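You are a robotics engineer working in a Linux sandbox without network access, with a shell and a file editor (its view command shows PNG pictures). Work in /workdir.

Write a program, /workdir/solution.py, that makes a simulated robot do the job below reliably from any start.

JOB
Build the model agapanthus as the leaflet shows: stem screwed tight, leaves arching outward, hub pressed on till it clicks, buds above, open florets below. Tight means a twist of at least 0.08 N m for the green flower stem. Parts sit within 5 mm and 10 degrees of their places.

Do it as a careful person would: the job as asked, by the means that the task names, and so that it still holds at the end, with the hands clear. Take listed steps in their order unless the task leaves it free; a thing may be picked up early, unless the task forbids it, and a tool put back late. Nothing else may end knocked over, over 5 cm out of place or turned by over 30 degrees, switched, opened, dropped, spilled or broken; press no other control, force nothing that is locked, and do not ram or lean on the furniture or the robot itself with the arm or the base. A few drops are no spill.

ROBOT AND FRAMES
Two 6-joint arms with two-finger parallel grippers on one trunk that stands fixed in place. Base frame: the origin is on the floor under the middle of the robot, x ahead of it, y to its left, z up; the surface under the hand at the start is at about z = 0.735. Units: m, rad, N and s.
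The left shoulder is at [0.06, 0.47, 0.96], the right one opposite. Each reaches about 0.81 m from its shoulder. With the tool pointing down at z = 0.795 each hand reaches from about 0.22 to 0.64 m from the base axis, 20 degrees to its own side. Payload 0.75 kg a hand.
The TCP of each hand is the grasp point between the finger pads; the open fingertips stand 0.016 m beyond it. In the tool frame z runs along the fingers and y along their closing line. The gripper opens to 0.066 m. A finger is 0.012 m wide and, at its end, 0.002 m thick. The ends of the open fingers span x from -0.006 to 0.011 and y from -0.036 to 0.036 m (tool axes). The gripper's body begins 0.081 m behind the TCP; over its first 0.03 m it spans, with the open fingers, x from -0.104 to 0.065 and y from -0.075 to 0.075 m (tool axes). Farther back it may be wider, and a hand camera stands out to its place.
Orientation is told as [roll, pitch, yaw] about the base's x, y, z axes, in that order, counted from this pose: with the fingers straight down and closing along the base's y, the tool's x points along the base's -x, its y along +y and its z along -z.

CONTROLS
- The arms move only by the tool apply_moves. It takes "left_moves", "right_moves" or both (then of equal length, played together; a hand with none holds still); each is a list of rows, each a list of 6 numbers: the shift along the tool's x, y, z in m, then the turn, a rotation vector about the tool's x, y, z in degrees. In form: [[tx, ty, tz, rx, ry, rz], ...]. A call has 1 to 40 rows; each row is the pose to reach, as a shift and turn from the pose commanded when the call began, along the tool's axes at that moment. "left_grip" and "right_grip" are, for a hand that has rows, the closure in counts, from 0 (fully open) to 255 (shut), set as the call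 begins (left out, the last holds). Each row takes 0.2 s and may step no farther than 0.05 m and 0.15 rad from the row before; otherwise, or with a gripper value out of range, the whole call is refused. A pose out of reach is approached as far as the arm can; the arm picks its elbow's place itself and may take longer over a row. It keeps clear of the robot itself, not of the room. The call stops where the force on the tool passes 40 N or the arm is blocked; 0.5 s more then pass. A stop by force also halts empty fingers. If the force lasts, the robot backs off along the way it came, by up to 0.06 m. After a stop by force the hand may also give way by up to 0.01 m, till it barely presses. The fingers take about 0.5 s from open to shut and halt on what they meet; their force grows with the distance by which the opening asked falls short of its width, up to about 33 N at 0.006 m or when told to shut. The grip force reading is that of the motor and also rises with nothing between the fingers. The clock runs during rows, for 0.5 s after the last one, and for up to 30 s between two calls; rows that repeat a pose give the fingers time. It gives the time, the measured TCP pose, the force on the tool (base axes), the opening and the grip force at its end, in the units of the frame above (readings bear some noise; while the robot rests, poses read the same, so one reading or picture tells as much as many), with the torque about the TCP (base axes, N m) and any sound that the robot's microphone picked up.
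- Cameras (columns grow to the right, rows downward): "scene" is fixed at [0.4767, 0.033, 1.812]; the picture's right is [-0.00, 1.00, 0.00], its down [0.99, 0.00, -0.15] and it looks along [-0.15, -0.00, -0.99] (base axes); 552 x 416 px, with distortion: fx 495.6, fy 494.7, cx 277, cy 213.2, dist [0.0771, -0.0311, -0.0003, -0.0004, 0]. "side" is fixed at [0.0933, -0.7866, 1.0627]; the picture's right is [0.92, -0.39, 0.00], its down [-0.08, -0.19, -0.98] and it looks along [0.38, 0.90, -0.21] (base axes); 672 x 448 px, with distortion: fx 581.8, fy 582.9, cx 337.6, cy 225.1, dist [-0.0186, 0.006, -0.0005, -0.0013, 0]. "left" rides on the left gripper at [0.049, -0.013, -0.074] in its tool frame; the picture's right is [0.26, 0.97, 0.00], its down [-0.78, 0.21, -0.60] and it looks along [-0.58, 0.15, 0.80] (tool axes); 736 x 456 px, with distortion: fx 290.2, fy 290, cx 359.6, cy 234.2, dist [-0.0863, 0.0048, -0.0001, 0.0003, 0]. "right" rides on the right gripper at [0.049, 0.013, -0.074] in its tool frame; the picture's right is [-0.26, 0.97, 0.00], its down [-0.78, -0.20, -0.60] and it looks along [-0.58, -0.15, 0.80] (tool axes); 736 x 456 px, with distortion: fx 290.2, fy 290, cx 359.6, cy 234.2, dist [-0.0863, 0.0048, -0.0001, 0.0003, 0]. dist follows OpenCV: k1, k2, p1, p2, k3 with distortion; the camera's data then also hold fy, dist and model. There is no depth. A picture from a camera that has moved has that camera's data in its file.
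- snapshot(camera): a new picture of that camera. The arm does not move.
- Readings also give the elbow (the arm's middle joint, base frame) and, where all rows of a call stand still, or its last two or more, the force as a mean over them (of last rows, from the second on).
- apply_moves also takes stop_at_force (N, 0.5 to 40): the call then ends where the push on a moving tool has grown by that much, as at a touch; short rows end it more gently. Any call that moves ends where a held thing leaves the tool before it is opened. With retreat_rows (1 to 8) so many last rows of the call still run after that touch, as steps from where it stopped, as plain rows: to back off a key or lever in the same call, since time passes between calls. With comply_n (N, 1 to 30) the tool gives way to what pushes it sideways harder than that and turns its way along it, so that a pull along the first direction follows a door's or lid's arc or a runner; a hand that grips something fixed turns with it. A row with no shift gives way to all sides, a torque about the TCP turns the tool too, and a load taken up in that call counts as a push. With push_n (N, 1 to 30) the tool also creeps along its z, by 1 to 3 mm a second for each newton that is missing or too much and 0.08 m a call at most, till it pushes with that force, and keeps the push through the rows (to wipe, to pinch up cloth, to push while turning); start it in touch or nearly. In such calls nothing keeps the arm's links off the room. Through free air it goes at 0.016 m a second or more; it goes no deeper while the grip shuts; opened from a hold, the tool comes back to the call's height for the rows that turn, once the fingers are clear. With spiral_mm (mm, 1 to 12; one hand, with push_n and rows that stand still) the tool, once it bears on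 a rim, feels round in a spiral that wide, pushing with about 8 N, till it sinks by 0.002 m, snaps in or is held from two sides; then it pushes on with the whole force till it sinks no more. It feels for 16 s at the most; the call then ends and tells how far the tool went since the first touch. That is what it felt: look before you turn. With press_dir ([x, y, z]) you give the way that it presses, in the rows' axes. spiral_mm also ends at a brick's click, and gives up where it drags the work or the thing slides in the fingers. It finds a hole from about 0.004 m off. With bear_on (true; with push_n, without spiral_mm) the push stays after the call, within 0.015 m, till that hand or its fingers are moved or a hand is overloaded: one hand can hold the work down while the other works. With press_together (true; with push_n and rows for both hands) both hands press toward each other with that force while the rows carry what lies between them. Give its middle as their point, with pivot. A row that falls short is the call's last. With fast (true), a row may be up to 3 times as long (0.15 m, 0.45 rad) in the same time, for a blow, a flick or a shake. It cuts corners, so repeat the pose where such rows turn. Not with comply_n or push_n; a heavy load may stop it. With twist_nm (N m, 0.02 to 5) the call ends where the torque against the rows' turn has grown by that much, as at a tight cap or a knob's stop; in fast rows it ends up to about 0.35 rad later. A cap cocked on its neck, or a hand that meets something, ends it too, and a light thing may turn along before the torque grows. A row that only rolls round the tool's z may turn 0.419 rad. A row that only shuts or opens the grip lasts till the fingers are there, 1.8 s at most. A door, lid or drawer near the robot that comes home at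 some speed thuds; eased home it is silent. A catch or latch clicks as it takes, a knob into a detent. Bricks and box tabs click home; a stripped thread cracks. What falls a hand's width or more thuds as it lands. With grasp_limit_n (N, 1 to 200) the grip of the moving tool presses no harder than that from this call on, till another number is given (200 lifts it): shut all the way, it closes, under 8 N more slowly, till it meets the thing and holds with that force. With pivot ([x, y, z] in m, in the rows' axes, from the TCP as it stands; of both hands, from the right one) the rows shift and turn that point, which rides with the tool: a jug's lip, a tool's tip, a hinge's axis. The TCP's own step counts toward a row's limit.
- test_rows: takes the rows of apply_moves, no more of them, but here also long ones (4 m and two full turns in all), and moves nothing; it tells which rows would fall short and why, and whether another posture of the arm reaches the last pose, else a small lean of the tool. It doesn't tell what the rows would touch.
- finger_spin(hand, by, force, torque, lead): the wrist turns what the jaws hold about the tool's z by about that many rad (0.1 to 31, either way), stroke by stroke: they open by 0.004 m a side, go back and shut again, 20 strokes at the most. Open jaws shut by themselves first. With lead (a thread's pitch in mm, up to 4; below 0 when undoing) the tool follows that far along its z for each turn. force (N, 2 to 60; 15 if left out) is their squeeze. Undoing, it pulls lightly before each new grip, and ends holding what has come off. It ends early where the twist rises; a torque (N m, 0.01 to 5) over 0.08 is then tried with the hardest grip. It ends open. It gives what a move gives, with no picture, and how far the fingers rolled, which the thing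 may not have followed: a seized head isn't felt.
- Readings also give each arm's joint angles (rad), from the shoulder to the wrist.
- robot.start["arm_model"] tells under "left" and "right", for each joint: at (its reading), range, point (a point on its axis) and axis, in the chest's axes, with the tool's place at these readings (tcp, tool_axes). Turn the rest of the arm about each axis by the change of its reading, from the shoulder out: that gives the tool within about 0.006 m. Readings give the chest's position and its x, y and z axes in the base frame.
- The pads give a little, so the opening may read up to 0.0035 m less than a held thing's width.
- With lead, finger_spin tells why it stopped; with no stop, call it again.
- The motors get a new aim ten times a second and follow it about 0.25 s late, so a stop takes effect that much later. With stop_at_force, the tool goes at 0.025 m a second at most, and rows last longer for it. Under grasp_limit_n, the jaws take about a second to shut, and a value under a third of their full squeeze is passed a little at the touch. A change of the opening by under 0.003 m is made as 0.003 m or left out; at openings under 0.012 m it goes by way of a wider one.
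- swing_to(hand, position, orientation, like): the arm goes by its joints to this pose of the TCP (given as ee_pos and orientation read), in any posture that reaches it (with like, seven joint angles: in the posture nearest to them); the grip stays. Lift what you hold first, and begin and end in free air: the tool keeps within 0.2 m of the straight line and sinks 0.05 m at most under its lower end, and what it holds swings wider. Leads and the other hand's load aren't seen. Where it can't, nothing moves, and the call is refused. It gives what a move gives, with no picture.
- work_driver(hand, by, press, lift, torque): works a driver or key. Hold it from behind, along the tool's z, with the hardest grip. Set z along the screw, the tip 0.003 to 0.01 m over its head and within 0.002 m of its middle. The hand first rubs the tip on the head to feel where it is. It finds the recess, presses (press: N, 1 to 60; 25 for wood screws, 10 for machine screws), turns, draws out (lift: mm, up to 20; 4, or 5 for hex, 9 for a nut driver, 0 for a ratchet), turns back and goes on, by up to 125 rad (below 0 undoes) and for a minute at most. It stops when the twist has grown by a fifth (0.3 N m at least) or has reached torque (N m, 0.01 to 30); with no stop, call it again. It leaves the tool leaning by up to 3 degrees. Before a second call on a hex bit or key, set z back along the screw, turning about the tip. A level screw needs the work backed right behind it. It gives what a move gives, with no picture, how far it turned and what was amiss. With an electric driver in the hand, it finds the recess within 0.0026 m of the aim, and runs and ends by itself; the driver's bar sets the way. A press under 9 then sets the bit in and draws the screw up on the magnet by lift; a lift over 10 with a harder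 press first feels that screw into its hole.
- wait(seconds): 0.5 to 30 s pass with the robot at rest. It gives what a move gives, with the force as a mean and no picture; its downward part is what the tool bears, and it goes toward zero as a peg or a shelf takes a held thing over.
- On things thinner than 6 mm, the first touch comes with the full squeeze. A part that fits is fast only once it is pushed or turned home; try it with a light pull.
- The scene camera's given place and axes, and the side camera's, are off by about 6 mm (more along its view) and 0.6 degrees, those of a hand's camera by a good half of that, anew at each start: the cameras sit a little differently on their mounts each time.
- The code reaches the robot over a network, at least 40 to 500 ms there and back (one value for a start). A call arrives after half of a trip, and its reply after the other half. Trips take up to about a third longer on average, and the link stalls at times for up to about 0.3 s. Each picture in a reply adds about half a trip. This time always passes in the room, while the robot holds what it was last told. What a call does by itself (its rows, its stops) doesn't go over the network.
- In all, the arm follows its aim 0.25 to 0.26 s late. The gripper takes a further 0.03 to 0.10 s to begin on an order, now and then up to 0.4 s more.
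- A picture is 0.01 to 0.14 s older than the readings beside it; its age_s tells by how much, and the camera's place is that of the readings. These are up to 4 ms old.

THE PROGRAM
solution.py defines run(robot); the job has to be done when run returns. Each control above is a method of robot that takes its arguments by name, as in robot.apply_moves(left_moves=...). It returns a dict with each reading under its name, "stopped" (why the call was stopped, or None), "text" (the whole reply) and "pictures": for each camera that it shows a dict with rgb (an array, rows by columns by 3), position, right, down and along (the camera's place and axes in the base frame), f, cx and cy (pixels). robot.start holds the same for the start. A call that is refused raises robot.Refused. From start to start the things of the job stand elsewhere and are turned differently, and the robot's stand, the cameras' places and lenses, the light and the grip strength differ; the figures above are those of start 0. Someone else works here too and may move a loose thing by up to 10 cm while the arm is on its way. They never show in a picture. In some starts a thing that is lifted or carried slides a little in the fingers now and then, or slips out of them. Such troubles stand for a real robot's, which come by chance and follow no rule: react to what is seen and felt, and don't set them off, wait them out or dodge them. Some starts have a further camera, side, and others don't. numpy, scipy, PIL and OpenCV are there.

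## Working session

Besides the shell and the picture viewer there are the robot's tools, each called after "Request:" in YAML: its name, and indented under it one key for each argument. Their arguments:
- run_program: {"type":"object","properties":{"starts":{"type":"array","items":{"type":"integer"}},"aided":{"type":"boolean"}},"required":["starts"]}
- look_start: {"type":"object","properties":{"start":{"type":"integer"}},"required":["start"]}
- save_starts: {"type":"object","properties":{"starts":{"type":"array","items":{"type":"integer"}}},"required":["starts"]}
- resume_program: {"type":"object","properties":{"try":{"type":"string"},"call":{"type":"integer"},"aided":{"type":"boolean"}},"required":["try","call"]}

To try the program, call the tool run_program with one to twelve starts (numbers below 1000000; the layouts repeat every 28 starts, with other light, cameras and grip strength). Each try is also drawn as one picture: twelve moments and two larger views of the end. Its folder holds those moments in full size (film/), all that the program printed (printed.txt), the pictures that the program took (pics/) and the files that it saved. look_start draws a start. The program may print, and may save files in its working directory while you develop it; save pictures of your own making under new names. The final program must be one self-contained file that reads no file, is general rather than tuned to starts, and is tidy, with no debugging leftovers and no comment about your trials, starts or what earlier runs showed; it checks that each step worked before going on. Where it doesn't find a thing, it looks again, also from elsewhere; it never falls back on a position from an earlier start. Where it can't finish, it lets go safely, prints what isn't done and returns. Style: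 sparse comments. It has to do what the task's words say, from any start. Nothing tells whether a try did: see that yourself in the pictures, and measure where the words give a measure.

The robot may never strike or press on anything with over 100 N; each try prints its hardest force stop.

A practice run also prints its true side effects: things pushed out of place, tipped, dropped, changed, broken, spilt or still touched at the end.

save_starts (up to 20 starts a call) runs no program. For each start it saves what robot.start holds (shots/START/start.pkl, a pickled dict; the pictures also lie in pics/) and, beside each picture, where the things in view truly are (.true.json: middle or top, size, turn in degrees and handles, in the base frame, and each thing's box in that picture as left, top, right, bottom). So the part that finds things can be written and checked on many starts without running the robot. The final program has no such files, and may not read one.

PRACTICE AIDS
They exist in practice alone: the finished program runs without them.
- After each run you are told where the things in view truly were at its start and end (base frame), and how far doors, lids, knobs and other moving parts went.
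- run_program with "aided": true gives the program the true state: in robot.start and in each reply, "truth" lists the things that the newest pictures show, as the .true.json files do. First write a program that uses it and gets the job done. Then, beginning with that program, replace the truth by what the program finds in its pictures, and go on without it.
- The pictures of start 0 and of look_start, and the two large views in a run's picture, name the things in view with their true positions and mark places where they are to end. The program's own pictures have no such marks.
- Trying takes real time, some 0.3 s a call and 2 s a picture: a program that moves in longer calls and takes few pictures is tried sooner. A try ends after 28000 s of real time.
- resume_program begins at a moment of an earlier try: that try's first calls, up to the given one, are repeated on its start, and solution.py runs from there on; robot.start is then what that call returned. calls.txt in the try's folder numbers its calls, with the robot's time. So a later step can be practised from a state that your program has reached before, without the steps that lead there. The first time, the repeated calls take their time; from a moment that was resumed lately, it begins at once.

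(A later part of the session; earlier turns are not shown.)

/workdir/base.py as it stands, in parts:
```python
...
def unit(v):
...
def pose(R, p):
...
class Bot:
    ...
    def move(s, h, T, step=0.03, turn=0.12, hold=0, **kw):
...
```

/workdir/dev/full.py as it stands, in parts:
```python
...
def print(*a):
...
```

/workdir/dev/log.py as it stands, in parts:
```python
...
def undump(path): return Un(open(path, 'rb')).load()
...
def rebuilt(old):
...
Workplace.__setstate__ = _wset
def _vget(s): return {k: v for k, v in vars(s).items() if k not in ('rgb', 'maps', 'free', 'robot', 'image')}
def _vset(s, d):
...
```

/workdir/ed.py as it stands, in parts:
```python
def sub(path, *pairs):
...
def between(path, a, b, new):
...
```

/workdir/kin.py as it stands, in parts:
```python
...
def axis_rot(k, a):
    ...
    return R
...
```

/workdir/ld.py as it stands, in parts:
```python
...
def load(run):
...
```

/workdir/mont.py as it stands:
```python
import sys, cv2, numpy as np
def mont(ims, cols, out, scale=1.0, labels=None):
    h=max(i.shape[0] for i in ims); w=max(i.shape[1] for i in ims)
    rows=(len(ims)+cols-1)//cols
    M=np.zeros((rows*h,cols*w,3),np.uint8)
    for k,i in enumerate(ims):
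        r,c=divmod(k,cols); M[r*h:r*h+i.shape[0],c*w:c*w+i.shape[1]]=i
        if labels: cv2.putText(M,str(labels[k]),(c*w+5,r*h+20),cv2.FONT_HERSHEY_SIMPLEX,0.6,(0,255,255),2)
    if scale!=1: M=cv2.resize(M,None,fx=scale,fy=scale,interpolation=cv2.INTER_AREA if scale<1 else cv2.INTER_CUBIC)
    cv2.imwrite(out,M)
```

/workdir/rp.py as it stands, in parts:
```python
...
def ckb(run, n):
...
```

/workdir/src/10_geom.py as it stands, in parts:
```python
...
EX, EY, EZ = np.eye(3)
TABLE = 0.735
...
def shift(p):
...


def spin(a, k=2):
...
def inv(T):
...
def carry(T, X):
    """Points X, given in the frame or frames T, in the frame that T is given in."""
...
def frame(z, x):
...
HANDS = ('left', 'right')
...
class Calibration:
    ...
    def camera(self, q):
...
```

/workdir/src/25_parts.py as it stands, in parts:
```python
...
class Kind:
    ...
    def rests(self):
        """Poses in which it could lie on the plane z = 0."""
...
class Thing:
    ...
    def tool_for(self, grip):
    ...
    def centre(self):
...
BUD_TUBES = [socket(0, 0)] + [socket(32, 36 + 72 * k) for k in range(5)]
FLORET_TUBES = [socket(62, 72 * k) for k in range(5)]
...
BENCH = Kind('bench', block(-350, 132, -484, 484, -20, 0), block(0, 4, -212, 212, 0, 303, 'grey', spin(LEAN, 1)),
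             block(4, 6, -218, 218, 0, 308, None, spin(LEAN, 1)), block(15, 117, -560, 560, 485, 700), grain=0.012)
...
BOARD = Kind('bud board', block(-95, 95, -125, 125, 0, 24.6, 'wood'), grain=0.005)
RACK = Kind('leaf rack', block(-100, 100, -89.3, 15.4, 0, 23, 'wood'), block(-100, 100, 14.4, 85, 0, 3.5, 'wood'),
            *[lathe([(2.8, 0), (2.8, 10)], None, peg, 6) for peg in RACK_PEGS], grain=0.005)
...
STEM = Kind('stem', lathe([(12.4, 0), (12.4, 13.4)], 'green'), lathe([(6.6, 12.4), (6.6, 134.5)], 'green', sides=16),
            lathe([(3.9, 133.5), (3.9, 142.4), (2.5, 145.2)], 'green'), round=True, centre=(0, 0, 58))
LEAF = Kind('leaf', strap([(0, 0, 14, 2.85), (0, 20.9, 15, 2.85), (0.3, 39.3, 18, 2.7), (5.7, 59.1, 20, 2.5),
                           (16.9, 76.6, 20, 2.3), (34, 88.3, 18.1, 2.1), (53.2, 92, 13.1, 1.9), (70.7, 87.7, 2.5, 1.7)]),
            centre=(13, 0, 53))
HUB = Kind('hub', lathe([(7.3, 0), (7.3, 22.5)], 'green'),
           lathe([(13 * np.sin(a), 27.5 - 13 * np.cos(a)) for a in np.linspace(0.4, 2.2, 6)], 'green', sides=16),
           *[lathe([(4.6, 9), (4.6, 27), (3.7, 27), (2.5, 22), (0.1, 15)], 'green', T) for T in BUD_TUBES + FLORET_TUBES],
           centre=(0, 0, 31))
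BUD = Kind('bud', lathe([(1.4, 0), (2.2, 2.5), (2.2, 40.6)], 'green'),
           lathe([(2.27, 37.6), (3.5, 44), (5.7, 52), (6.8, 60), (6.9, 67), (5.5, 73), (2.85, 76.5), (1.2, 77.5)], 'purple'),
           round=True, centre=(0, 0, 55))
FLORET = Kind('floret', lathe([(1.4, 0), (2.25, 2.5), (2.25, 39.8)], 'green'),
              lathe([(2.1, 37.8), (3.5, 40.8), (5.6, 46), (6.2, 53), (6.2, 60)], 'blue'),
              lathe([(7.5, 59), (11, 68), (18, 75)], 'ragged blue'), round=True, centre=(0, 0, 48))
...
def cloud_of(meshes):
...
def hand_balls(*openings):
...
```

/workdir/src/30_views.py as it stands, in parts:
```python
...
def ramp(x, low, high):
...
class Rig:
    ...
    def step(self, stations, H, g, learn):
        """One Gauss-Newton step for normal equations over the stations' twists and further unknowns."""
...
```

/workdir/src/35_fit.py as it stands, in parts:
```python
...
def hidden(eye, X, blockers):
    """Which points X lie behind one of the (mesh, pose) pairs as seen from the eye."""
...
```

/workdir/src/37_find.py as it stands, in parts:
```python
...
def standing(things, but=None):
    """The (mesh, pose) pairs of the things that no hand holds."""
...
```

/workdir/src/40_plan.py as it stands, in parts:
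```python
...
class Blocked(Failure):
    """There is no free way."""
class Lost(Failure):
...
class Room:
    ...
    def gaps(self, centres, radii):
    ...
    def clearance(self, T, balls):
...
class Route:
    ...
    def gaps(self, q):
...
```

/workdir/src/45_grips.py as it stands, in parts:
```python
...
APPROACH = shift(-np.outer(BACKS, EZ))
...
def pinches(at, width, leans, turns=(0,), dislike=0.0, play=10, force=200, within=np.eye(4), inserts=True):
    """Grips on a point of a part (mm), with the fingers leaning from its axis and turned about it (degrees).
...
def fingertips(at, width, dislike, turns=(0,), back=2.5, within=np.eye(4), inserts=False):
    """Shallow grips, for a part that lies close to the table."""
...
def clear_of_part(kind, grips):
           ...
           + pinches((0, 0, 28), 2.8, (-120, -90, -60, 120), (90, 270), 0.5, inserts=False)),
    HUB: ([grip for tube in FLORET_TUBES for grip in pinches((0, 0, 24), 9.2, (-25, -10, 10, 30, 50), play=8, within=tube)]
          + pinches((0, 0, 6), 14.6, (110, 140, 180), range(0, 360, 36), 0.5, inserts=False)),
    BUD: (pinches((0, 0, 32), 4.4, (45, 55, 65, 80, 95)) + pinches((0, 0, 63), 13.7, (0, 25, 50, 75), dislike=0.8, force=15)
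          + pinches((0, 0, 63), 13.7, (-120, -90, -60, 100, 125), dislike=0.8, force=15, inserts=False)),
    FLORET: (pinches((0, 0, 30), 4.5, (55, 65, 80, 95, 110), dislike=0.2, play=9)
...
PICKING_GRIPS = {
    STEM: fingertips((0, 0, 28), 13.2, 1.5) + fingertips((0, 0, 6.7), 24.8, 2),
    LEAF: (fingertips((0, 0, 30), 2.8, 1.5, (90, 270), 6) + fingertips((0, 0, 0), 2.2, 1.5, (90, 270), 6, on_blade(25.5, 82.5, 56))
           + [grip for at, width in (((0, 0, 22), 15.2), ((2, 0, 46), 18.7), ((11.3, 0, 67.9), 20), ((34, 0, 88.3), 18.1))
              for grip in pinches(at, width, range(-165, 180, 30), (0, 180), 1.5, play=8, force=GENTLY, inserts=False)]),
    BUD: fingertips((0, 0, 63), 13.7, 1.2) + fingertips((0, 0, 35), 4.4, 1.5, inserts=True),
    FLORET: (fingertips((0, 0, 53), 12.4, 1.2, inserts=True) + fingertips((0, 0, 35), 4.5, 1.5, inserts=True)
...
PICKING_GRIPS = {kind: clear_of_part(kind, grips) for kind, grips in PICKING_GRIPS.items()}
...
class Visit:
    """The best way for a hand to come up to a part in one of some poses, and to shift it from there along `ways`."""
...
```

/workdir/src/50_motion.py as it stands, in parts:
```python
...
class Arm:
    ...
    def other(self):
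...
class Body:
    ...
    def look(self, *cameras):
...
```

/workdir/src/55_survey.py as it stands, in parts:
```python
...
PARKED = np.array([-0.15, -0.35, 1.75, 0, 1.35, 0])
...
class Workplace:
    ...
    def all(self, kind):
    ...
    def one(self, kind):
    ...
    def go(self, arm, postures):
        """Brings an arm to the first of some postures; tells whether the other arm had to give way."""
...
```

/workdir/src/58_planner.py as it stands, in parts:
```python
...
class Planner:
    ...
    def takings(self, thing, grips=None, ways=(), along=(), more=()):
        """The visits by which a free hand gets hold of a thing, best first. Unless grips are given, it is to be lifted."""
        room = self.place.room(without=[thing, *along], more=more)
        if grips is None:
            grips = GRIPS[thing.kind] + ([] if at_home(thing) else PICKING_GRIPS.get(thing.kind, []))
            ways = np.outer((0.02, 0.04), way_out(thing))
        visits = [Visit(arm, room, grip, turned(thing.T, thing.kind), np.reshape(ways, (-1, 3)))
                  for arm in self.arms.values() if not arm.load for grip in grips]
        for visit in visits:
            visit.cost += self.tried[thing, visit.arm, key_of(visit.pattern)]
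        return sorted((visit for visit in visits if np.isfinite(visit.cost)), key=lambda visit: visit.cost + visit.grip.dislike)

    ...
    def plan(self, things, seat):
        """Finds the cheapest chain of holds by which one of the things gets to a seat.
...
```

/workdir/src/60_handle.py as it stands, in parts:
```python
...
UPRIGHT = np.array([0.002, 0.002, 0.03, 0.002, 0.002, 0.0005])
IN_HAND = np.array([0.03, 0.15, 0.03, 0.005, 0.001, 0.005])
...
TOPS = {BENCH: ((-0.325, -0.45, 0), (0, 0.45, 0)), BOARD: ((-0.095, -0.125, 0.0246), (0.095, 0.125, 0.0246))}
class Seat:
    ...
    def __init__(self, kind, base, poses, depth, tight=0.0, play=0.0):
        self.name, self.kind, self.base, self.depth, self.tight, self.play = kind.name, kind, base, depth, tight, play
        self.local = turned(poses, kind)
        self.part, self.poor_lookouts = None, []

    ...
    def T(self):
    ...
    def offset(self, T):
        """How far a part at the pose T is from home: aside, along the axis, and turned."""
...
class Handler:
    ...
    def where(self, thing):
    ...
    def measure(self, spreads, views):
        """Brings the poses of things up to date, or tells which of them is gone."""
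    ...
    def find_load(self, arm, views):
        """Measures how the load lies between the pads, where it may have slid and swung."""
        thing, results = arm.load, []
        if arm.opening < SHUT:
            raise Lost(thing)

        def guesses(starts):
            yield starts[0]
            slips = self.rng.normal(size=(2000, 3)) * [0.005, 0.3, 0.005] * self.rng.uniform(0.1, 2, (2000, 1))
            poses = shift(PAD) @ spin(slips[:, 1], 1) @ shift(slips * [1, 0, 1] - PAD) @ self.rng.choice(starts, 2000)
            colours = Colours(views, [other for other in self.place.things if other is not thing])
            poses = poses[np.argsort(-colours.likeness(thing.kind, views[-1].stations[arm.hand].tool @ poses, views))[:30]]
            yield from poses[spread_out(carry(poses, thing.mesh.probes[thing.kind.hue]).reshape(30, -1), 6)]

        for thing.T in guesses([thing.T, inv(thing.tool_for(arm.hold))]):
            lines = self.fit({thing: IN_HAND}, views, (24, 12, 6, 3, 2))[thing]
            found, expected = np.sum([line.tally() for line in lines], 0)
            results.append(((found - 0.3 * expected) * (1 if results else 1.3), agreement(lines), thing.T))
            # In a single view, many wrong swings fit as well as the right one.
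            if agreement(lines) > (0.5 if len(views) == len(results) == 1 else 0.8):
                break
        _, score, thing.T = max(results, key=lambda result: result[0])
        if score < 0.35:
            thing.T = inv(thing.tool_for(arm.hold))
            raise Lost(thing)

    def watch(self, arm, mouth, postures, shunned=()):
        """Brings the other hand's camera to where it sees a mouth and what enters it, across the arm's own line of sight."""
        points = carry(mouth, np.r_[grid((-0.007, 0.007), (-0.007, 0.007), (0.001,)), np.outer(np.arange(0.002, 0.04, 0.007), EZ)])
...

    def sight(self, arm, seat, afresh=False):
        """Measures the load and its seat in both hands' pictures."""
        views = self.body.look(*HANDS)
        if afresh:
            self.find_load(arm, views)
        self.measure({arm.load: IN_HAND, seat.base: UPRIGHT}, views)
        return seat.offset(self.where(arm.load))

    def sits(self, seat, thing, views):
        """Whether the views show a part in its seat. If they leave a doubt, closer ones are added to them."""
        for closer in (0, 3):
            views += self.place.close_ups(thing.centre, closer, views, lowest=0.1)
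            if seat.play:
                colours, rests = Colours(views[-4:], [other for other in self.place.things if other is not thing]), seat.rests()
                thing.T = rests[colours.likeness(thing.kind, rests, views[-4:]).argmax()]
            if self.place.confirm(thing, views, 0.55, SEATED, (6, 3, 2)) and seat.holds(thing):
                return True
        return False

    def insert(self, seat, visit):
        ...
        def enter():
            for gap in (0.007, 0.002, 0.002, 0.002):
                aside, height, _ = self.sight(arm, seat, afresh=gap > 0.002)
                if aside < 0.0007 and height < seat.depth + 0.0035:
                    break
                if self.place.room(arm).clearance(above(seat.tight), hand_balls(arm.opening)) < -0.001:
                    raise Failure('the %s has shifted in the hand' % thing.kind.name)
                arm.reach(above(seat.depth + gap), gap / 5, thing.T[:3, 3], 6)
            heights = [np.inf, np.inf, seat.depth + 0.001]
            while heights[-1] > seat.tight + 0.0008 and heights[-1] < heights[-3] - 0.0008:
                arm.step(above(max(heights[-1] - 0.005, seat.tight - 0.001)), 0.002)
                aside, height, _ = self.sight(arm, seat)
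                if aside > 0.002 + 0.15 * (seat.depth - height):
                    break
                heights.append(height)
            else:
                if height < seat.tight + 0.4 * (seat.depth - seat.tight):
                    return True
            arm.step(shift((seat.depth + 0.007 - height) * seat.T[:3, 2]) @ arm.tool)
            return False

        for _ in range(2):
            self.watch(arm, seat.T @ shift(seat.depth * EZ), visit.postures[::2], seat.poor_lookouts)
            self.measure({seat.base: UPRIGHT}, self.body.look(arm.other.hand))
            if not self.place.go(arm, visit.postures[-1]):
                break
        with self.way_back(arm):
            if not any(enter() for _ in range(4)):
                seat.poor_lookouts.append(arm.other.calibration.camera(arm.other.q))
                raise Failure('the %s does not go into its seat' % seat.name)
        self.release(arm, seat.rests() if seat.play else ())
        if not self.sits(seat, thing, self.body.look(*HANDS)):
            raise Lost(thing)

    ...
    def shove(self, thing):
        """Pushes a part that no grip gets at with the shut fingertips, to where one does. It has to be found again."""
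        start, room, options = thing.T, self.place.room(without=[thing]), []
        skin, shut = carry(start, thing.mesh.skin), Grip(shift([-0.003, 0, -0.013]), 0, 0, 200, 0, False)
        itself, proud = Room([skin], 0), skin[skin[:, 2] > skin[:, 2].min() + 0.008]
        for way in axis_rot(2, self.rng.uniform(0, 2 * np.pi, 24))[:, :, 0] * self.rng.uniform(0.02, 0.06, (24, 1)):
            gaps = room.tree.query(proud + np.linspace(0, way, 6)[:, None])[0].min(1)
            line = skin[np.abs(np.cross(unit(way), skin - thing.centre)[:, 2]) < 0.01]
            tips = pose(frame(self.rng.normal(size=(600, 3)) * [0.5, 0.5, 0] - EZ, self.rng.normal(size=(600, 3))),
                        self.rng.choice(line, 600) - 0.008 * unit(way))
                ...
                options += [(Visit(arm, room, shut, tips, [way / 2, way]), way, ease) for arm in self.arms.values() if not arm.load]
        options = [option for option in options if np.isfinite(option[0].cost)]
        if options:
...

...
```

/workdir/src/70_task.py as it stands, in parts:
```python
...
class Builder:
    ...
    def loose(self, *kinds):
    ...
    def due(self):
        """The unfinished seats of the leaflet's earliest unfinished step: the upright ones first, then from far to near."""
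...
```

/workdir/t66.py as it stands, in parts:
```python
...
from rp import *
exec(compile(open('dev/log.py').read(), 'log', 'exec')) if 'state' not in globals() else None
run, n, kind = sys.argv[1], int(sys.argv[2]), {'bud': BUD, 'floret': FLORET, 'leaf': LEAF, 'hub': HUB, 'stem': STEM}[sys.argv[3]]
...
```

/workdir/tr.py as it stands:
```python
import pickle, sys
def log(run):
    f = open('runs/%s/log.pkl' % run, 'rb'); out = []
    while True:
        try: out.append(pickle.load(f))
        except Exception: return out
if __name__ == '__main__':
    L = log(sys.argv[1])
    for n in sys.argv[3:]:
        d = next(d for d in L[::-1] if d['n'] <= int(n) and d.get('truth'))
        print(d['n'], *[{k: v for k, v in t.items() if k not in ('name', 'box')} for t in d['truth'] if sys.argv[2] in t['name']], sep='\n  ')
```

```bash
cd /workdir && cat > e_.py <<'EOF'
from ed import *
p = 'src/60_handle.py'
sub(p, "self.part, self.poor_lookouts = None, []", "self.part, self.lookouts = None, []")
sub(p, '''        """Measures how the load lies between the pads, where it may have slid and swung."""''',
       '''        """Measures how the load lies between the pads, where it may have slid and swung. Tells how well it shows."""''')
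sub(p, '''            thing.T = inv(thing.tool_for(arm.hold))
            raise Lost(thing)

    def watch''', '''            thing.T = inv(thing.tool_for(arm.hold))
            raise Lost(thing)
        return score

    def watch''')
between(p, "    def sight(self", "    def sits(self", '''    def line_up(self, seat, visit):
        """Brings the load over its seat, and the other hand to where it sees both well, from a new side at each try."""
        arm, held = visit.arm, visit.arm.load.T
        for least in (0.62, 0.6, 0.52, 0):
            arm.load.T = held
            self.watch(arm, seat.T @ shift(seat.depth * EZ), visit.postures[::2], seat.lookouts)
            self.measure({seat.base: UPRIGHT}, self.body.look(arm.other.hand))
            if not self.place.go(arm, visit.postures[-1]):
                seat.lookouts.append(arm.other.calibration.camera(arm.other.q))
                if self.find_load(arm, self.body.look(*HANDS)) > least:
                    return
        raise Blocked('the hands are in each other\\'s way')

    def sight(self, arm, seat):
        """Measures the load and its seat in both hands' pictures."""
        self.measure({arm.load: IN_HAND, seat.base: UPRIGHT}, self.body.look(*HANDS))
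        return seat.offset(self.where(arm.load))

''')
sub(p, "self.sight(arm, seat, afresh=gap > 0.002)", "self.sight(arm, seat)")
sub(p, '''            arm.step(shift((seat.depth + 0.007 - height) * seat.T[:3, 2]) @ arm.tool)
            return False

        for _ in range(2):
            self.watch(arm, seat.T @ shift(seat.depth * EZ), visit.postures[::2], seat.poor_lookouts)
            self.measure({seat.base: UPRIGHT}, self.body.look(arm.other.hand))
            if not self.place.go(arm, visit.postures[-1]):
                break
''', '''            arm.step(shift((seat.depth + 0.007 - height) * seat.T[:3, 2]) @ arm.tool)
            self.find_load(arm, self.body.look(*HANDS))
            return False

        self.line_up(seat, visit)
''')
sub(p, '''                seat.poor_lookouts.append(arm.other.calibration.camera(arm.other.q))
''', '')
sub('dev/log.py', "def _vget(s):", "Seat.__setstate__ = lambda s, d: vars(s).update({'lookouts': [], **d})\ndef _vget(s):")
EOF
cat ed.py; python e_.py && grep -n "def line_up" -A 22 src/60_handle.py; grep -c poor_look src/*.py; cat off.py; python t66.py 041_start46 920 bud; python t66.py 041_start51 2000 hub
```

```text
def sub(path, *pairs):
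    s = open(path).read()
    for a, b in zip(pairs[::2], pairs[1::2]):
        assert s.count(a) == 1, (s.count(a), a)
        s = s.replace(a, b)
    open(path, 'w').write(s)
def between(path, a, b, new):
    s = open(path).read(); assert s.count(a) == 1, (s.count(a), a)
    i = s.index(a); j = s.index(b, i + 1) if b else len(s)
    open(path, 'w').write(s[:i] + new + s[j:])
217:    def line_up(self, seat, visit):
218-        """Brings the load over its seat, and the other hand to where it sees both well, from a new side at each try."""
219-        arm, held = visit.arm, visit.arm.load.T
220-        for least in (0.62, 0.6, 0.52, 0):
221-            arm.load.T = held
222-            self.watch(arm, seat.T @ shift(seat.depth * EZ), visit.postures[::2], seat.lookouts)
223-            self.measure({seat.base: UPRIGHT}, self.body.look(arm.other.hand))
224-            if not self.place.go(arm, visit.postures[-1]):
225-                seat.lookouts.append(arm.other.calibration.camera(arm.other.q))
226-                if self.find_load(arm, self.body.look(*HANDS)) > least:
227-                    return
228-        raise Blocked('the hands are in each other\'s way')
229-
230-    def sight(self, arm, seat):
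231-        """Measures the load and its seat in both hands' pictures."""
232-        self.measure({arm.load: IN_HAND, seat.base: UPRIGHT}, self.body.look(*HANDS))
233-        return seat.offset(self.where(arm.load))
234-
235-    def sits(self, seat, thing, views):
236-        """Whether the views show a part in its seat. If they leave a doubt, closer ones are added to them."""
237-        for closer in (0, 3):
238-            views += self.place.close_ups(thing.centre, closer, views, lowest=0.1)
239-            if seat.play:
src/10_geom.py:0
src/20_shapes.py:0
src/25_parts.py:0
src/30_views.py:0
src/35_fit.py:0
src/37_find.py:0
src/40_plan.py:0
src/45_grips.py:0
src/50_motion.py:0
src/55_survey.py:0
src/58_planner.py:0
src/60_handle.py:0
src/70_task.py:0
import glob, pickle, os, time
for f in sorted(glob.glob('src/*.py')): exec(compile(open(f).read(), f, 'exec'))
from ld import load, pics, rgb as _rgb
from mont import mont
np.set_printoptions(precision=4, suppress=True, linewidth=200)
NOM = {'left': pose(rot([-0.54388, -0.41898, 1.26332]), [0.049, -0.013, -0.074]), 'right': pose(rot([-0.44805, -0.58337, 1.75938]), [0.049, 0.013, -0.074])}
def mkviews(run):
    L = load(run); rig = Rig(NOM); V = []; fixed = {}; cache = {}
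    for p in pics(L):
        r = p['reading']; st = {}
        for h in HANDS:
            if (id(r), h) not in cache: cache[id(r), h] = Station((0.001, 0.0003), calibration=rig.arms[h], q=read_joints(r, h))
            st[h] = cache[id(r), h]
        if p['name'] not in HANDS: st[p['name']] = fixed.setdefault(p['name'], Station((0.012, 0.008), given_pose(p)))
        v = View(dict(p, rgb=_rgb(p)), p['name'], st, {h: r[h + '_opening'] for h in HANDS}); v.tag = p['tag']; v.file = p['file']; v.truth = p['truth']
        V.append(v)
    return L, rig, V
def ortho(v, T, xr, yr, res=0.0005):
    g = grid(np.arange(*yr, res), np.arange(*xr, res)); X = carry(T, np.c_[g[:, 1], g[:, 0], 0 * g[:, 0]])
    uv = v.project(X).reshape(len(np.arange(*yr, res)), -1, 2).astype(np.float32)
    return cv2.remap(v.rgb, uv, None, cv2.INTER_CUBIC)[..., ::-1], cv2.remap(v.free, uv, None, cv2.INTER_NEAREST)
def calviews(run):
    L,rig,V=mkviews(run)
    HV=[v for v in V if v.name in HANDS]
    rig.mean,rig.certainty,dev,pts=pickle.load(open(f'runs/{run}/cal.pkl','rb'))
    for h,e in zip(HANDS,rig.mean.reshape(2,18)):
        rig.arms[h].set(e.copy())
        m=np.percentile([cv2.cvtColor(v.rgb,cv2.COLOR_RGB2GRAY) for v in HV if v.name==h],75,axis=0)
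        for v in HV:
            if v.name==h: v.free=cv2.erode((m>75).astype(np.uint8),np.ones((5,5)))
    for v,d in zip(HV,dev): v.station.deviation=d
    for v in V:
        for s in v.stations.values(): s.refresh()
    return L,rig,V,pts
def mosaic(V,T,xr,yr,res,near=8,gridstep=0.01):
    c=carry(T,[np.mean(xr),np.mean(yr),0])
    O=[(norm(v.T[:3,3]-c)/max(0.05,abs(unit(v.T[:3,3]-c)@T[:3,2])),ortho(v,T,xr,yr,res)) for v in V]
    O=sorted([o for o in O if o[1][1].mean()>0.6],key=lambda o:o[0])[:near]
    A=np.array([np.where(m[...,None]>0,i,np.nan) for _,(i,m) in O])
    im=np.nan_to_num(np.nanmedian(A,0)).astype(np.uint8).copy()
    ticks(im,xr,yr,res,gridstep)
    return im
def ticks(im,xr,yr,res,gs):
    for x in np.arange(np.ceil(xr[0]/gs),xr[1]/gs):
        for y in np.arange(np.ceil(yr[0]/gs),yr[1]/gs):
            cv2.circle(im,(int(round((x*gs-xr[0])/res)),int(round((y*gs-yr[0])/res))),3 if x==0 and y==0 else 2 if x%5==0 and y%5==0 else 1,(0,0,255),-1)
def calls(run):
    f=open(f'runs/{run}/log.pkl','rb'); L=[]
    while True:
        try: L.append(pickle.load(f))
        except EOFError: return L
exec(compile(open('dev/log.py').read(), 'dev/log.py', 'exec'))
def state(p): return undump('runs/' + p + '.pkl')
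[0.2679 0.157  0.7403] [ 0.9324 -0.2866  0.2201] bench frame [-0.3435  0.0908  0.0053] wall 0.115
left n 1512 over table 41 clear 1 reach 484 reach&over 35
[[17.     2.    -0.002 -0.002  0.535  0.022 -0.562 -0.827]
 [17.     3.    -0.001 -0.001 -0.105  0.085 -0.419 -0.904]
 [17.     1.    -0.004 -0.004  1.    -0.041 -0.688 -0.724]
 [18.     1.    -0.004 -0.004  0.041  0.202 -0.739 -0.643]
 [37.    24.    -0.003 -0.005  1.    -0.001  0.14  -0.99 ]]
right n 1512 over table 41 clear 0 reach 86 reach&over 0
[[37.    26.    -0.005 -0.008  0.171  0.071  0.452 -0.889]
 [ 3.     8.    -0.009 -0.009  0.145  0.157  0.435 -0.887]
 [36.    26.    -0.006 -0.009 -0.131 -0.186  0.482 -0.856]
 [24.    26.    -0.002 -0.01   0.214  0.324  0.391 -0.862]
 [37.    27.    -0.006 -0.01   0.272  0.093  0.593 -0.8  ]]
[ 0.73   -0.2018  0.7534] [-0.9129 -0.0894  0.3983] bench frame [ 0.0616 -0.2628  0.0183] wall 0.115
left n 55 over table 8 clear 0 reach 0 reach&over 0
[[ 1.     0.    -0.002 -0.008 -5.292  0.537 -0.699 -0.473]
 [ 0.     0.     0.002 -0.035 -5.398  0.71  -0.504 -0.492]
 [ 2.     0.    -0.012 -0.002 -6.027  0.251 -0.882 -0.398]
 [ 5.     0.    -0.071 -0.035 -6.669  0.956 -0.265  0.127]
 [ 6.     0.    -0.1   -0.048 -6.906  0.859 -0.385  0.337]]
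right n 55 over table 8 clear 12 reach 0 reach&over 0
[[15.     0.     0.     0.    -0.203  0.601  0.635 -0.485]
 [16.     0.    -0.004 -0.004 -0.953  0.394  0.793 -0.464]
 [20.     0.     0.034  0.012 -1.014  0.49   0.052 -0.87 ]
 [ 0.     0.     0.002  0.005 -1.872  0.71  -0.504 -0.492]
 [17.     0.    -0.013 -0.004 -2.168  0.079  0.918 -0.388]]
```

```bash
cd /workdir && nproc && cat > t68.py <<'EOF'
# dropped parts, realistic spread: can they be taken and planned?   t68.py RUN kinds [count]
from rp import *
run = sys.argv[1]; N = int(sys.argv[3]) if len(sys.argv) > 3 else 30
class Done(Exception): pass
def stop(*a): raise Done(sys._getframe(1).f_locals['way'])
for name, kind, k in (('stem0', STEM, 0), ('leaf', LEAF, -1), ('hub', HUB, 0), ('bud', BUD, 3), ('floret', FLORET, 3)):
    if kind.name not in sys.argv[2]: continue
    rng = np.random.default_rng(int(run.split('start')[1]))
    f = sorted(glob.glob('runs/%s/d/%s*' % (run, name)), key=lambda f: int(f[:-4].split('_')[-1]))[k]
    b = rebuilt(undump(f)); seat = b.due()[0]; t = b.loose(kind)[0]; out = Counter(); bad = []; t0 = time.time()
    for a in b.arms.values(): a.q = PARKED.copy()
    if kind is STEM: b.plinth.move(undump(glob.glob('runs/%s/d/hub*' % run)[0]).plinth.T)
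    tree = cKDTree(cloud_of(standing(b.place.things[1:], t))); bench = b.place.one(BENCH).T; home = t.centre
    while sum(out.values()) < N:
        r = rng.integers(len(kind.rests)); T = spin(rng.uniform(0, 7)) @ kind.rests[r]
        spot = carry(inv(bench), b.plinth.centre + rng.random() ** 2 * (home - b.plinth.centre)) + rng.normal(size=3) * rng.choice([0.08, 0.2]); spot[2] = 0
        if not (-0.347 < spot[0] < (0.08 if abs(spot[1]) > 0.25 else -0.02) and abs(spot[1]) < 0.47): continue
        t.T = shift(carry(bench, spot) - carry(T, kind.centre) * [1, 1, 0]) @ T
        gap = tree.query(carry(t.T, t.mesh.skin))[0].min()
        if gap < 0.001 or hidden(t.centre + 5 * EZ, t.centre[None], standing(b.place.all(BOARD) + b.place.all(RACK) + [b.plinth])).any(): continue
        res = 'ok' if b.planner.plan([t], seat)[1] else 'noplan' if b.planner.takings(t) else 'notake'
        if res == 'notake':
            b.handler.approach = stop; b.place.park = lambda a: None; T0 = t.T
            for n in range(3):
                try: b.handler.shove(t)
                except Done as d:
                    t.T = shift(d.args[0]) @ t.T
                    if b.planner.takings(t): res = 'sh%d' % (n + 1); break
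            t.T = T0
        out[res] += 1
        if res[0] == 'n': bad.append('%s%s g%d' % (res[2], (t.centre[:2] * 100).round().astype(int), gap * 1e3))
    print(run[9:], kind.name, 'plinth', (b.plinth.centre[:2] * 100).round(), dict(out), '%.1fs' % ((time.time() - t0) / N), *bad[:12], flush=True)
EOF
export OMP_NUM_THREADS=1; for r in 49 50 52 54; do timeout 550 python t68.py 041_start$r hub,bud,floret,leaf,stem 20 > o_$r.txt 2>&1 & done; wait; cat o_49.txt o_50.txt o_52.txt o_54.txt
```

```text
2
49 stem plinth [ 39. -10.] {'ok': 20} 1.1s
Traceback (most recent call last):
  File "/workdir/t68.py", line 10, in <module>
    b = rebuilt(undump(f)); seat = b.due()[0]; t = b.loose(kind)[0]; out = Counter(); bad = []; t0 = time.time()
                                   ~~~~~^^
  File "src/70_task.py", line 248, in due
    seats = [seat for seat in self.seats if not self.done(seat)]
                                                ~~~~~~~~~^^^^^^
  File "src/70_task.py", line 30, in done
    return seat.part and (seat.kind not in self.fasteners or seat in self.fastened)
                                           ^^^^^^^^^^^^^^
AttributeError: 'Builder' object has no attribute 'fasteners'. Did you mean: 'fastened'?
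50 stem plinth [32.  2.] {'ok': 20} 1.1s
Traceback (most recent call last):
  File "/workdir/t68.py", line 10, in <module>
    b = rebuilt(undump(f)); seat = b.due()[0]; t = b.loose(kind)[0]; out = Counter(); bad = []; t0 = time.time()
                                   ~~~~~^^
  File "src/70_task.py", line 248, in due
    seats = [seat for seat in self.seats if not self.done(seat)]
                                                ~~~~~~~~~^^^^^^
  File "src/70_task.py", line 30, in done
    return seat.part and (seat.kind not in self.fasteners or seat in self.fastened)
                                           ^^^^^^^^^^^^^^
AttributeError: 'Builder' object has no attribute 'fasteners'. Did you mean: 'fastened'?
52 stem plinth [38. -6.] {'ok': 20} 1.1s
Traceback (most recent call last):
  File "/workdir/t68.py", line 10, in <module>
    b = rebuilt(undump(f)); seat = b.due()[0]; t = b.loose(kind)[0]; out = Counter(); bad = []; t0 = time.time()
                                   ~~~~~^^
  File "src/70_task.py", line 248, in due
    seats = [seat for seat in self.seats if not self.done(seat)]
                                                ~~~~~~~~~^^^^^^
  File "src/70_task.py", line 30, in done
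    return seat.part and (seat.kind not in self.fasteners or seat in self.fastened)
                                           ^^^^^^^^^^^^^^
AttributeError: 'Builder' object has no attribute 'fasteners'. Did you mean: 'fastened'?
54 stem plinth [35.  6.] {'ok': 19, 'notake': 1} 1.7s t[26  2] g8
Traceback (most recent call last):
  File "/workdir/t68.py", line 10, in <module>
    b = rebuilt(undump(f)); seat = b.due()[0]; t = b.loose(kind)[0]; out = Counter(); bad = []; t0 = time.time()
                                   ~~~~~^^
  File "src/70_task.py", line 248, in due
    seats = [seat for seat in self.seats if not self.done(seat)]
                                                ~~~~~~~~~^^^^^^
  File "src/70_task.py", line 30, in done
    return seat.part and (seat.kind not in self.fasteners or seat in self.fastened)
                                           ^^^^^^^^^^^^^^
AttributeError: 'Builder' object has no attribute 'fasteners'. Did you mean: 'fastened'?
```

```bash
cd /workdir && sed -i 's/b = rebuilt(undump(f)); seat/b = rebuilt(undump(f)); b.fasteners = {STEM: 0, HUB: 0}; seat/' t68.py && export OMP_NUM_THREADS=1; for r in 49 54; do timeout 560 python t68.py 041_start$r hub,bud,floret,leaf 40 > o_$r.txt 2>&1 & done; wait; cat o_49.txt o_54.txt
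```

```text
49 leaf plinth [ 39. -10.] {'ok': 35, 'notake': 1, 'sh1': 4} 1.2s t[50 -8] g8
49 hub plinth [ 39. -10.] {'ok': 36, 'sh1': 3, 'sh2': 1} 1.0s
49 bud plinth [ 39. -10.] {'ok': 34, 'notake': 5, 'sh2': 1} 2.1s t[ 27 -10] g35 t[38 -3] g9 t[27 -8] g39 t[36 -1] g4 t[ 31 -12] g1
49 floret plinth [ 39. -10.] {'ok': 39, 'sh2': 1} 0.7s
54 leaf plinth [35.  6.] {'notake': 3, 'ok': 35, 'sh1': 2} 1.6s t[49  1] g29 t[27  1] g19 t[38 -6] g3
54 hub plinth [35.  6.] {'sh1': 4, 'ok': 34, 'notake': 2} 1.3s t[26  6] g7 t[31 -2] g4
54 bud plinth [35.  6.] {'sh1': 3, 'ok': 34, 'notake': 3} 1.6s t[43  7] g3 t[29 12] g4 t[42  3] g1
54 floret plinth [35.  6.] {'ok': 37, 'notake': 1, 'sh1': 1, 'sh3': 1} 1.3s t[27  5] g9
```

```bash
cd /workdir; grep -n "def standing" -A 4 src/*.py; grep -n "hub" runs/041_start51/trace.txt | grep -v "HOLDS" | cut -c1-170 | head -24; cat > t69.py <<'EOF'
from off import *
t0 = time.time()
G = [grip for tube in BUD_TUBES + FLORET_TUBES for grip in pinches((0, 0, 24), 9.2, range(-90, 91, 30), range(0, 360, 30), 3, play=6, within=tube, inserts=False)]
ok = clear_of_part(HUB, G); print(len(G), len(ok), time.time() - t0)
ids = {id(g) for g in ok}; M = np.array([id(g) in ids for g in G]).reshape(11, 7, 12).astype(int)
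for k in (0, 1, 6): print(M[k])
G = pinches((0, 0, 6), 14.6, range(-160, 180, 20), range(0, 72, 18), 3, play=6, inserts=False)
ok = clear_of_part(HUB, G); ids = {id(g) for g in ok}; print(np.array([id(g) in ids for g in G]).reshape(-1, 4).astype(int).T)
print(len(HUB.rests), HUB.rests[:, 2, 2].round(2))
EOF
python t69.py
```

```text
src/37_find.py:49:def standing(things, but=None):
src/37_find.py-50-    """The (mesh, pose) pairs of the things that no hand holds."""
src/37_find.py-51-    return [(thing.mesh, thing.T) for thing in things if thing is not but and not thing.holder]
src/37_find.py-52-
src/37_find.py-53-
587:[569 t872 w1193 c64] POINT hub5_569
588:[569 t872 w1194 c65] TAKE hub [ 699.5 -233.1  735.3] z[0.01 0.01 1.  ] yaw -18 right 15 0.2
590:[571 t882 w1202 c65] measure [0.] hub [ 699.5 -233.1  735.3] z[0.01 0.01 1.  ] yaw -18
591:[571 t882 w1202 c65] measure [0.] hub [ 699.5 -233.1  735.3] z[0.01 0.01 1.  ] yaw -18
592:[571 t882 w1202 c65] PRINT Setback: the hub is not where it should be
600:[582 t905 w1224 c66] confirm False 0.04 hub [ 699.5 -233.1  735.3] z[0.01 0.01 1.  ] yaw -18
601:[582 t905 w1224 c66] FORGET hub [ 699.5 -233.1  735.3] z[0.01 0.01 1.  ] yaw -18
602:[582 t905 w1224 c66] confirm False 0.06 hub [ 699.5 -233.1  735.3] z[0.01 0.01 1.  ] yaw -18
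603:[582 t905 w1225 c67] ADD hub [ 746.4 -276.1  740.8] z[-0.05 -0.92  0.38] yaw -31
624:[590 t925 w1244 c69] POINT hub5_590
625:[590 t925 w1245 c69] SHOVE hub [ 746.4 -276.1  740.8] z[-0.05 -0.92  0.38] yaw -31
630:[595 t942 w1263 c74] measure [0.89] hub [ 745.9 -275.8  740.9] z[-0.05 -0.92  0.39] yaw -32
635:[600 t946 w1268 c74] measure [0.94] hub [ 745.7 -275.9  741. ] z[-0.06 -0.92  0.39] yaw -32
643:[607 t959 w1280 c74] FORGET hub [ 745.7 -275.9  741. ] z[-0.06 -0.92  0.39] yaw -32
644:[607 t959 w1280 c74] PRINT Setback: no hub could be brought to its seat
647:[611 t965 w1287 c74] CLOSEUPS [ 0.744 -0.304  0.765] ['hub']
651:[618 t978 w1299 c75] confirm True 0.71 hub [ 752.2 -261.2  741.7] z[-0.11 -0.94  0.33] yaw -27
652:[618 t978 w1299 c75] ADD hub [ 752.2 -261.2  741.7] z[-0.11 -0.94  0.33] yaw -27
673:[627 t1009 w1329 c78] POINT hub5_627
674:[627 t1009 w1329 c78] SHOVE hub [ 752.2 -261.2  741.7] z[-0.11 -0.94  0.33] yaw -27
679:[632 t1026 w1348 c83] measure [0.86] hub [ 750.9 -261.5  741.6] z[-0.05 -0.92  0.39] yaw -31
684:[637 t1030 w1352 c84] measure [0.93] hub [ 750.6 -261.4  741.4] z[-0.05 -0.92  0.39] yaw -31
692:[644 t1043 w1363 c84] FORGET hub [ 750.6 -261.4  741.4] z[-0.05 -0.92  0.39] yaw -31
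693:[644 t1043 w1363 c84] PRINT Setback: no hub could be brought to its seat
924 112 0.3892953395843506
[[0 0 0 0 0 0 0 0 0 0 0 0]
 [0 0 0 0 0 0 0 0 0 0 0 0]
 [0 0 0 0 0 0 0 0 0 0 0 0]
 [0 0 0 0 0 0 0 0 0 0 0 0]
 [0 0 0 0 0 0 0 0 0 0 0 0]
 [0 0 0 0 0 0 0 0 0 0 0 0]
 [0 0 0 0 0 0 0 0 0 0 0 0]]
[[0 0 0 0 0 0 0 0 0 0 0 0]
 [0 0 0 0 0 0 0 0 0 0 0 0]
 [0 0 0 0 0 0 0 0 0 0 0 0]
 [0 0 0 0 0 0 0 0 0 0 0 0]
 [0 0 0 0 0 0 0 0 0 0 0 0]
 [0 0 0 0 0 0 0 0 0 0 0 0]
 [0 0 0 0 0 0 0 0 0 0 0 0]]
[[0 0 0 0 0 0 1 1 0 0 0 0]
 [0 0 0 0 0 1 1 1 1 0 0 0]
 [1 0 1 0 1 1 1 1 1 0 1 0]
 [1 1 0 0 1 0 1 0 0 0 1 0]
 [1 1 0 0 0 0 1 0 0 0 1 1]
 [1 1 1 0 0 0 0 0 0 0 0 1]
 [1 1 0 0 0 0 0 0 0 0 0 0]]
[[1 1 1 1 1 1 0 0 0 0 0 1 1 1 1 1 1]
 [1 1 1 1 1 1 0 0 0 0 0 1 1 1 1 1 1]
 [1 1 1 1 1 1 0 0 0 0 0 0 1 1 1 1 1]
 [1 1 1 1 1 1 0 0 0 0 0 0 1 1 1 1 1]]
149 [-0.24  0.37 -0.44  0.44  0.44 -0.52 -0.52  0.45  0.45 -0.56 -0.56 -0.65 -0.65 -0.47 -0.47 -0.67 -0.67  0.46  0.46 -0.73 -0.73  0.45  0.45 -0.75 -0.75 -0.85 -0.77 -0.77 -0.75 -0.75 -0.73 -0.73 -0.67
 -0.67 -0.65 -0.65 -0.85 -0.85 -0.56 -0.56 -0.52 -0.52 -0.92 -0.92 -0.24 -0.24  0.38  0.38 -0.44 -0.44 -0.96 -0.96 -0.94 -0.94  0.39  0.39 -0.95 -0.95 -0.52 -0.52 -0.85 -0.85 -0.96 -0.96 -0.56 -0.56
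 -0.96 -0.96 -0.96 -0.96 -0.65 -0.65  1.   -1.   -0.67 -0.67  0.44  0.44 -0.95 -0.95 -0.94 -0.94 -0.92 -0.92 -0.73 -0.73 -0.75 -0.75 -0.85 -0.85 -0.96 -0.96 -0.96 -0.96 -0.77 -0.77  0.46  0.46 -0.75
 -0.75 -0.96 -0.96 -0.47 -0.47 -0.96 -0.96 -0.73 -0.73 -0.94 -0.92 -0.67 -0.67 -0.85 -0.85 -0.65 -0.65  0.44  0.44 -0.85 -0.56 -0.56 -0.52 -0.52 -0.77  0.42  0.42 -0.75 -0.75 -0.73 -0.73 -0.67 -0.67
 -0.65 -0.65 -0.44 -0.44 -0.56 -0.56 -0.52 -0.52  0.38  0.38 -0.24 -0.24  0.45  0.45  0.45  0.45 -0.47]
```

```bash
cd /workdir && cat > e_.py <<'EOF'
from ed import *
p = 'src/45_grips.py'
sub(p, '''    BUD: fingertips((0, 0, 63), 13.7, 1.2)''', '''    HUB: ([grip for tube in FLORET_TUBES
           for grip in pinches((0, 0, 24), 9.2, range(-90, 91, 30), range(0, 360, 30), 3, play=6, within=tube, inserts=False)]
          + pinches((0, 0, 6), 14.6, (-140, -110, -80, 80), range(0, 360, 24), 3, play=6, inserts=False)),
    BUD: fingertips((0, 0, 63), 13.7, 1.2)''')
p = 'src/58_planner.py'
sub(p, "PICKING_GRIPS.get(thing.kind, []))", "PICKING_GRIPS[thing.kind])")
EOF
python e_.py; export OMP_NUM_THREADS=1; cat > t70.py <<'EOF'
from rp import *
for n in (590, 627, 2000):
    b = ckb('041_start51', n); t = b.loose(HUB)[0]; t0 = time.time(); V = b.planner.takings(t); t1 = time.time(); r = b.planner.plan([t], b.due()[0])
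    print(n, t.centre, len(V), [round(v.cost, 1) for v in V[:5]], r[1] is not None, t1 - t0, time.time() - t1)
EOF
python t70.py; for r in 49 54; do timeout 560 python t68.py 041_start$r hub 40 > o_$r.txt 2>&1 & done; wait; cat o_49.txt o_54.txt
```

```text
590 [ 0.7448 -0.3047  0.7526] 0 [] False 0.1151726245880127 0.35074663162231445
627 [ 0.749  -0.2902  0.752 ] 0 [] False 0.08826136589050293 0.34128284454345703
2000 [ 0.73   -0.2018  0.7534] 0 [] False 0.08887267112731934 0.3480958938598633
49 hub plinth [ 39. -10.] {'ok': 40} 0.5s
54 hub plinth [35.  6.] {'ok': 39, 'notake': 1} 0.7s t[26  6] g7
```

```bash
cd /workdir && cat > t70.py <<'EOF'
from rp import *
b = ckb('041_start51', 590); t = b.loose(HUB)[0]
def test(name, G):
    PICKING_GRIPS[HUB] = G = clear_of_part(HUB, G); rng = np.random.default_rng(0); out = []; t0 = time.time()
    R = HUB.rests[(HUB.rests[:, 2, 2] > 0.3) & (HUB.rests[:, 2, 2] < 0.5)]
    for x in (0.68, 0.71, 0.745):
        n = 0
        for k in range(30):
            T = spin(rng.uniform(0, 7)) @ rng.choice(R if k % 3 else HUB.rests); t.T = shift(np.array([x, -0.28, TABLE]) - carry(T, HUB.centre) * [1, 1, 0]) @ T
            n += bool(b.planner.takings(t))
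        out.append(n)
    print(name, len(G), out, (time.time() - t0) / 90)
G0 = PICKING_GRIPS[HUB]
test('none', []); test('now', G0)
def tubes(leans, turns, at=24): return [grip for tube in FLORET_TUBES for grip in pinches((0, 0, at), 9.2, leans, turns, 3, play=6, within=tube, inserts=False)]
def base(leans, turns, at=6): return pinches((0, 0, at), 14.6, leans, turns, 3, play=6, inserts=False)
def back(G, d): return [g._replace(tool=g.tool @ shift(-d / 1000 * EZ)) for g in G]
test('fine tubes', tubes(range(-90, 91, 15), range(0, 360, 15)))
test('fine tubes back', back(tubes(range(-120, 121, 15), range(0, 360, 15), 25), 2.5))
test('fine base', base(range(-180, 180, 15), range(0, 360, 12)))
test('fine base 9 back', back(base(range(-180, 180, 15), range(0, 360, 12), 9), 2.5))
test('base 20x18 9 back', back(base(range(-180, 180, 20), range(0, 360, 18), 9), 2.5))
EOF
OMP_NUM_THREADS=1 python t70.py
```

```text
none 0 [25, 19, 16] 0.027466474639044867
now 172 [30, 26, 26] 0.09559645652770996
fine tubes 441 [30, 30, 29] 0.2013047456741333
fine tubes back 1078 [30, 30, 30] 0.4543373637729221
fine base 500 [28, 21, 20] 0.21806963549719915
fine base 9 back 493 [29, 25, 25] 0.21380587418874106
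base 20x18 9 back 245 [29, 26, 25] 0.11988385253482395
```

```bash
cd /workdir && cat > e_.py <<'EOF'
from ed import *
sub('src/45_grips.py', "range(-90, 91, 30), range(0, 360, 30), 3, play=6", "range(-90, 91, 15), range(0, 360, 15), 3, play=6")
p = 'src/60_handle.py'
between(p, "            tips = pose(frame(self.rng.normal(size=(600, 3))", "        options = [option for option", '''            leans = self.rng.normal(size=(1200, 3)) * self.rng.uniform(0.3, 1.2, (1200, 1)) * [1, 1, 0]
            tips = pose(frame(leans - EZ, self.rng.normal(size=(1200, 3))), self.rng.choice(line, 1200) - 0.008 * unit(way))
            tips = tips[itself.clearance(tips[:, None] @ shut.tool @ APPROACH, hand_balls(0)).min(1) > 0.001]
            if len(tips) and gaps.min() >= min(gaps[0], 0.004) and inset(way) > min(inset(0), 0.02):
                thing.T = shift(way) @ start
                ease = min([visit.cost + visit.grip.dislike for visit in self.planner.takings(thing)] + [8 + 30 * way[0]])
                thing.T = start
                ease += 4 * ramp(inset(way), 0.03, 0)
                options += [(Visit(arm, room, shut, tips, [way / 2, way]), way, ease) for arm in self.arms.values() if not arm.load]
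''')
sub(p, '''        for way in axis_rot(2, self.rng.uniform(0, 2 * np.pi, 24))''', '''
        def inset(way):
            low, high = np.array(TOPS[BENCH]) - carry(inv(self.place.one(BENCH).T), thing.centre + way)
            return -max(*low[:2], -high[1])

        for way in axis_rot(2, self.rng.uniform(0, 2 * np.pi, 24))''')
EOF
python e_.py; export OMP_NUM_THREADS=1; for r in 49 54; do timeout 570 python t68.py 041_start$r bud,floret,leaf 40 > o_$r.txt 2>&1 & done; wait; cat o_49.txt o_54.txt
```

```text
49 leaf plinth [ 39. -10.] {'ok': 35, 'notake': 1, 'sh1': 3, 'sh2': 1} 2.0s t[50 -8] g8
49 bud plinth [ 39. -10.] {'ok': 34, 'notake': 2, 'sh1': 3, 'sh2': 1} 2.4s t[ 27 -10] g35 t[ 31 -12] g1
49 floret plinth [ 39. -10.] {'ok': 39, 'sh1': 1} 0.7s
54 leaf plinth [35.  6.] {'sh1': 3, 'ok': 35, 'notake': 2} 2.1s t[27  1] g19 t[38 -6] g3
54 bud plinth [35.  6.] {'sh1': 3, 'ok': 34, 'sh3': 1, 'notake': 2} 2.4s t[29 12] g4 t[42  3] g1
54 floret plinth [35.  6.] {'ok': 37, 'notake': 1, 'sh1': 2} 1.5s t[27  5] g9
```

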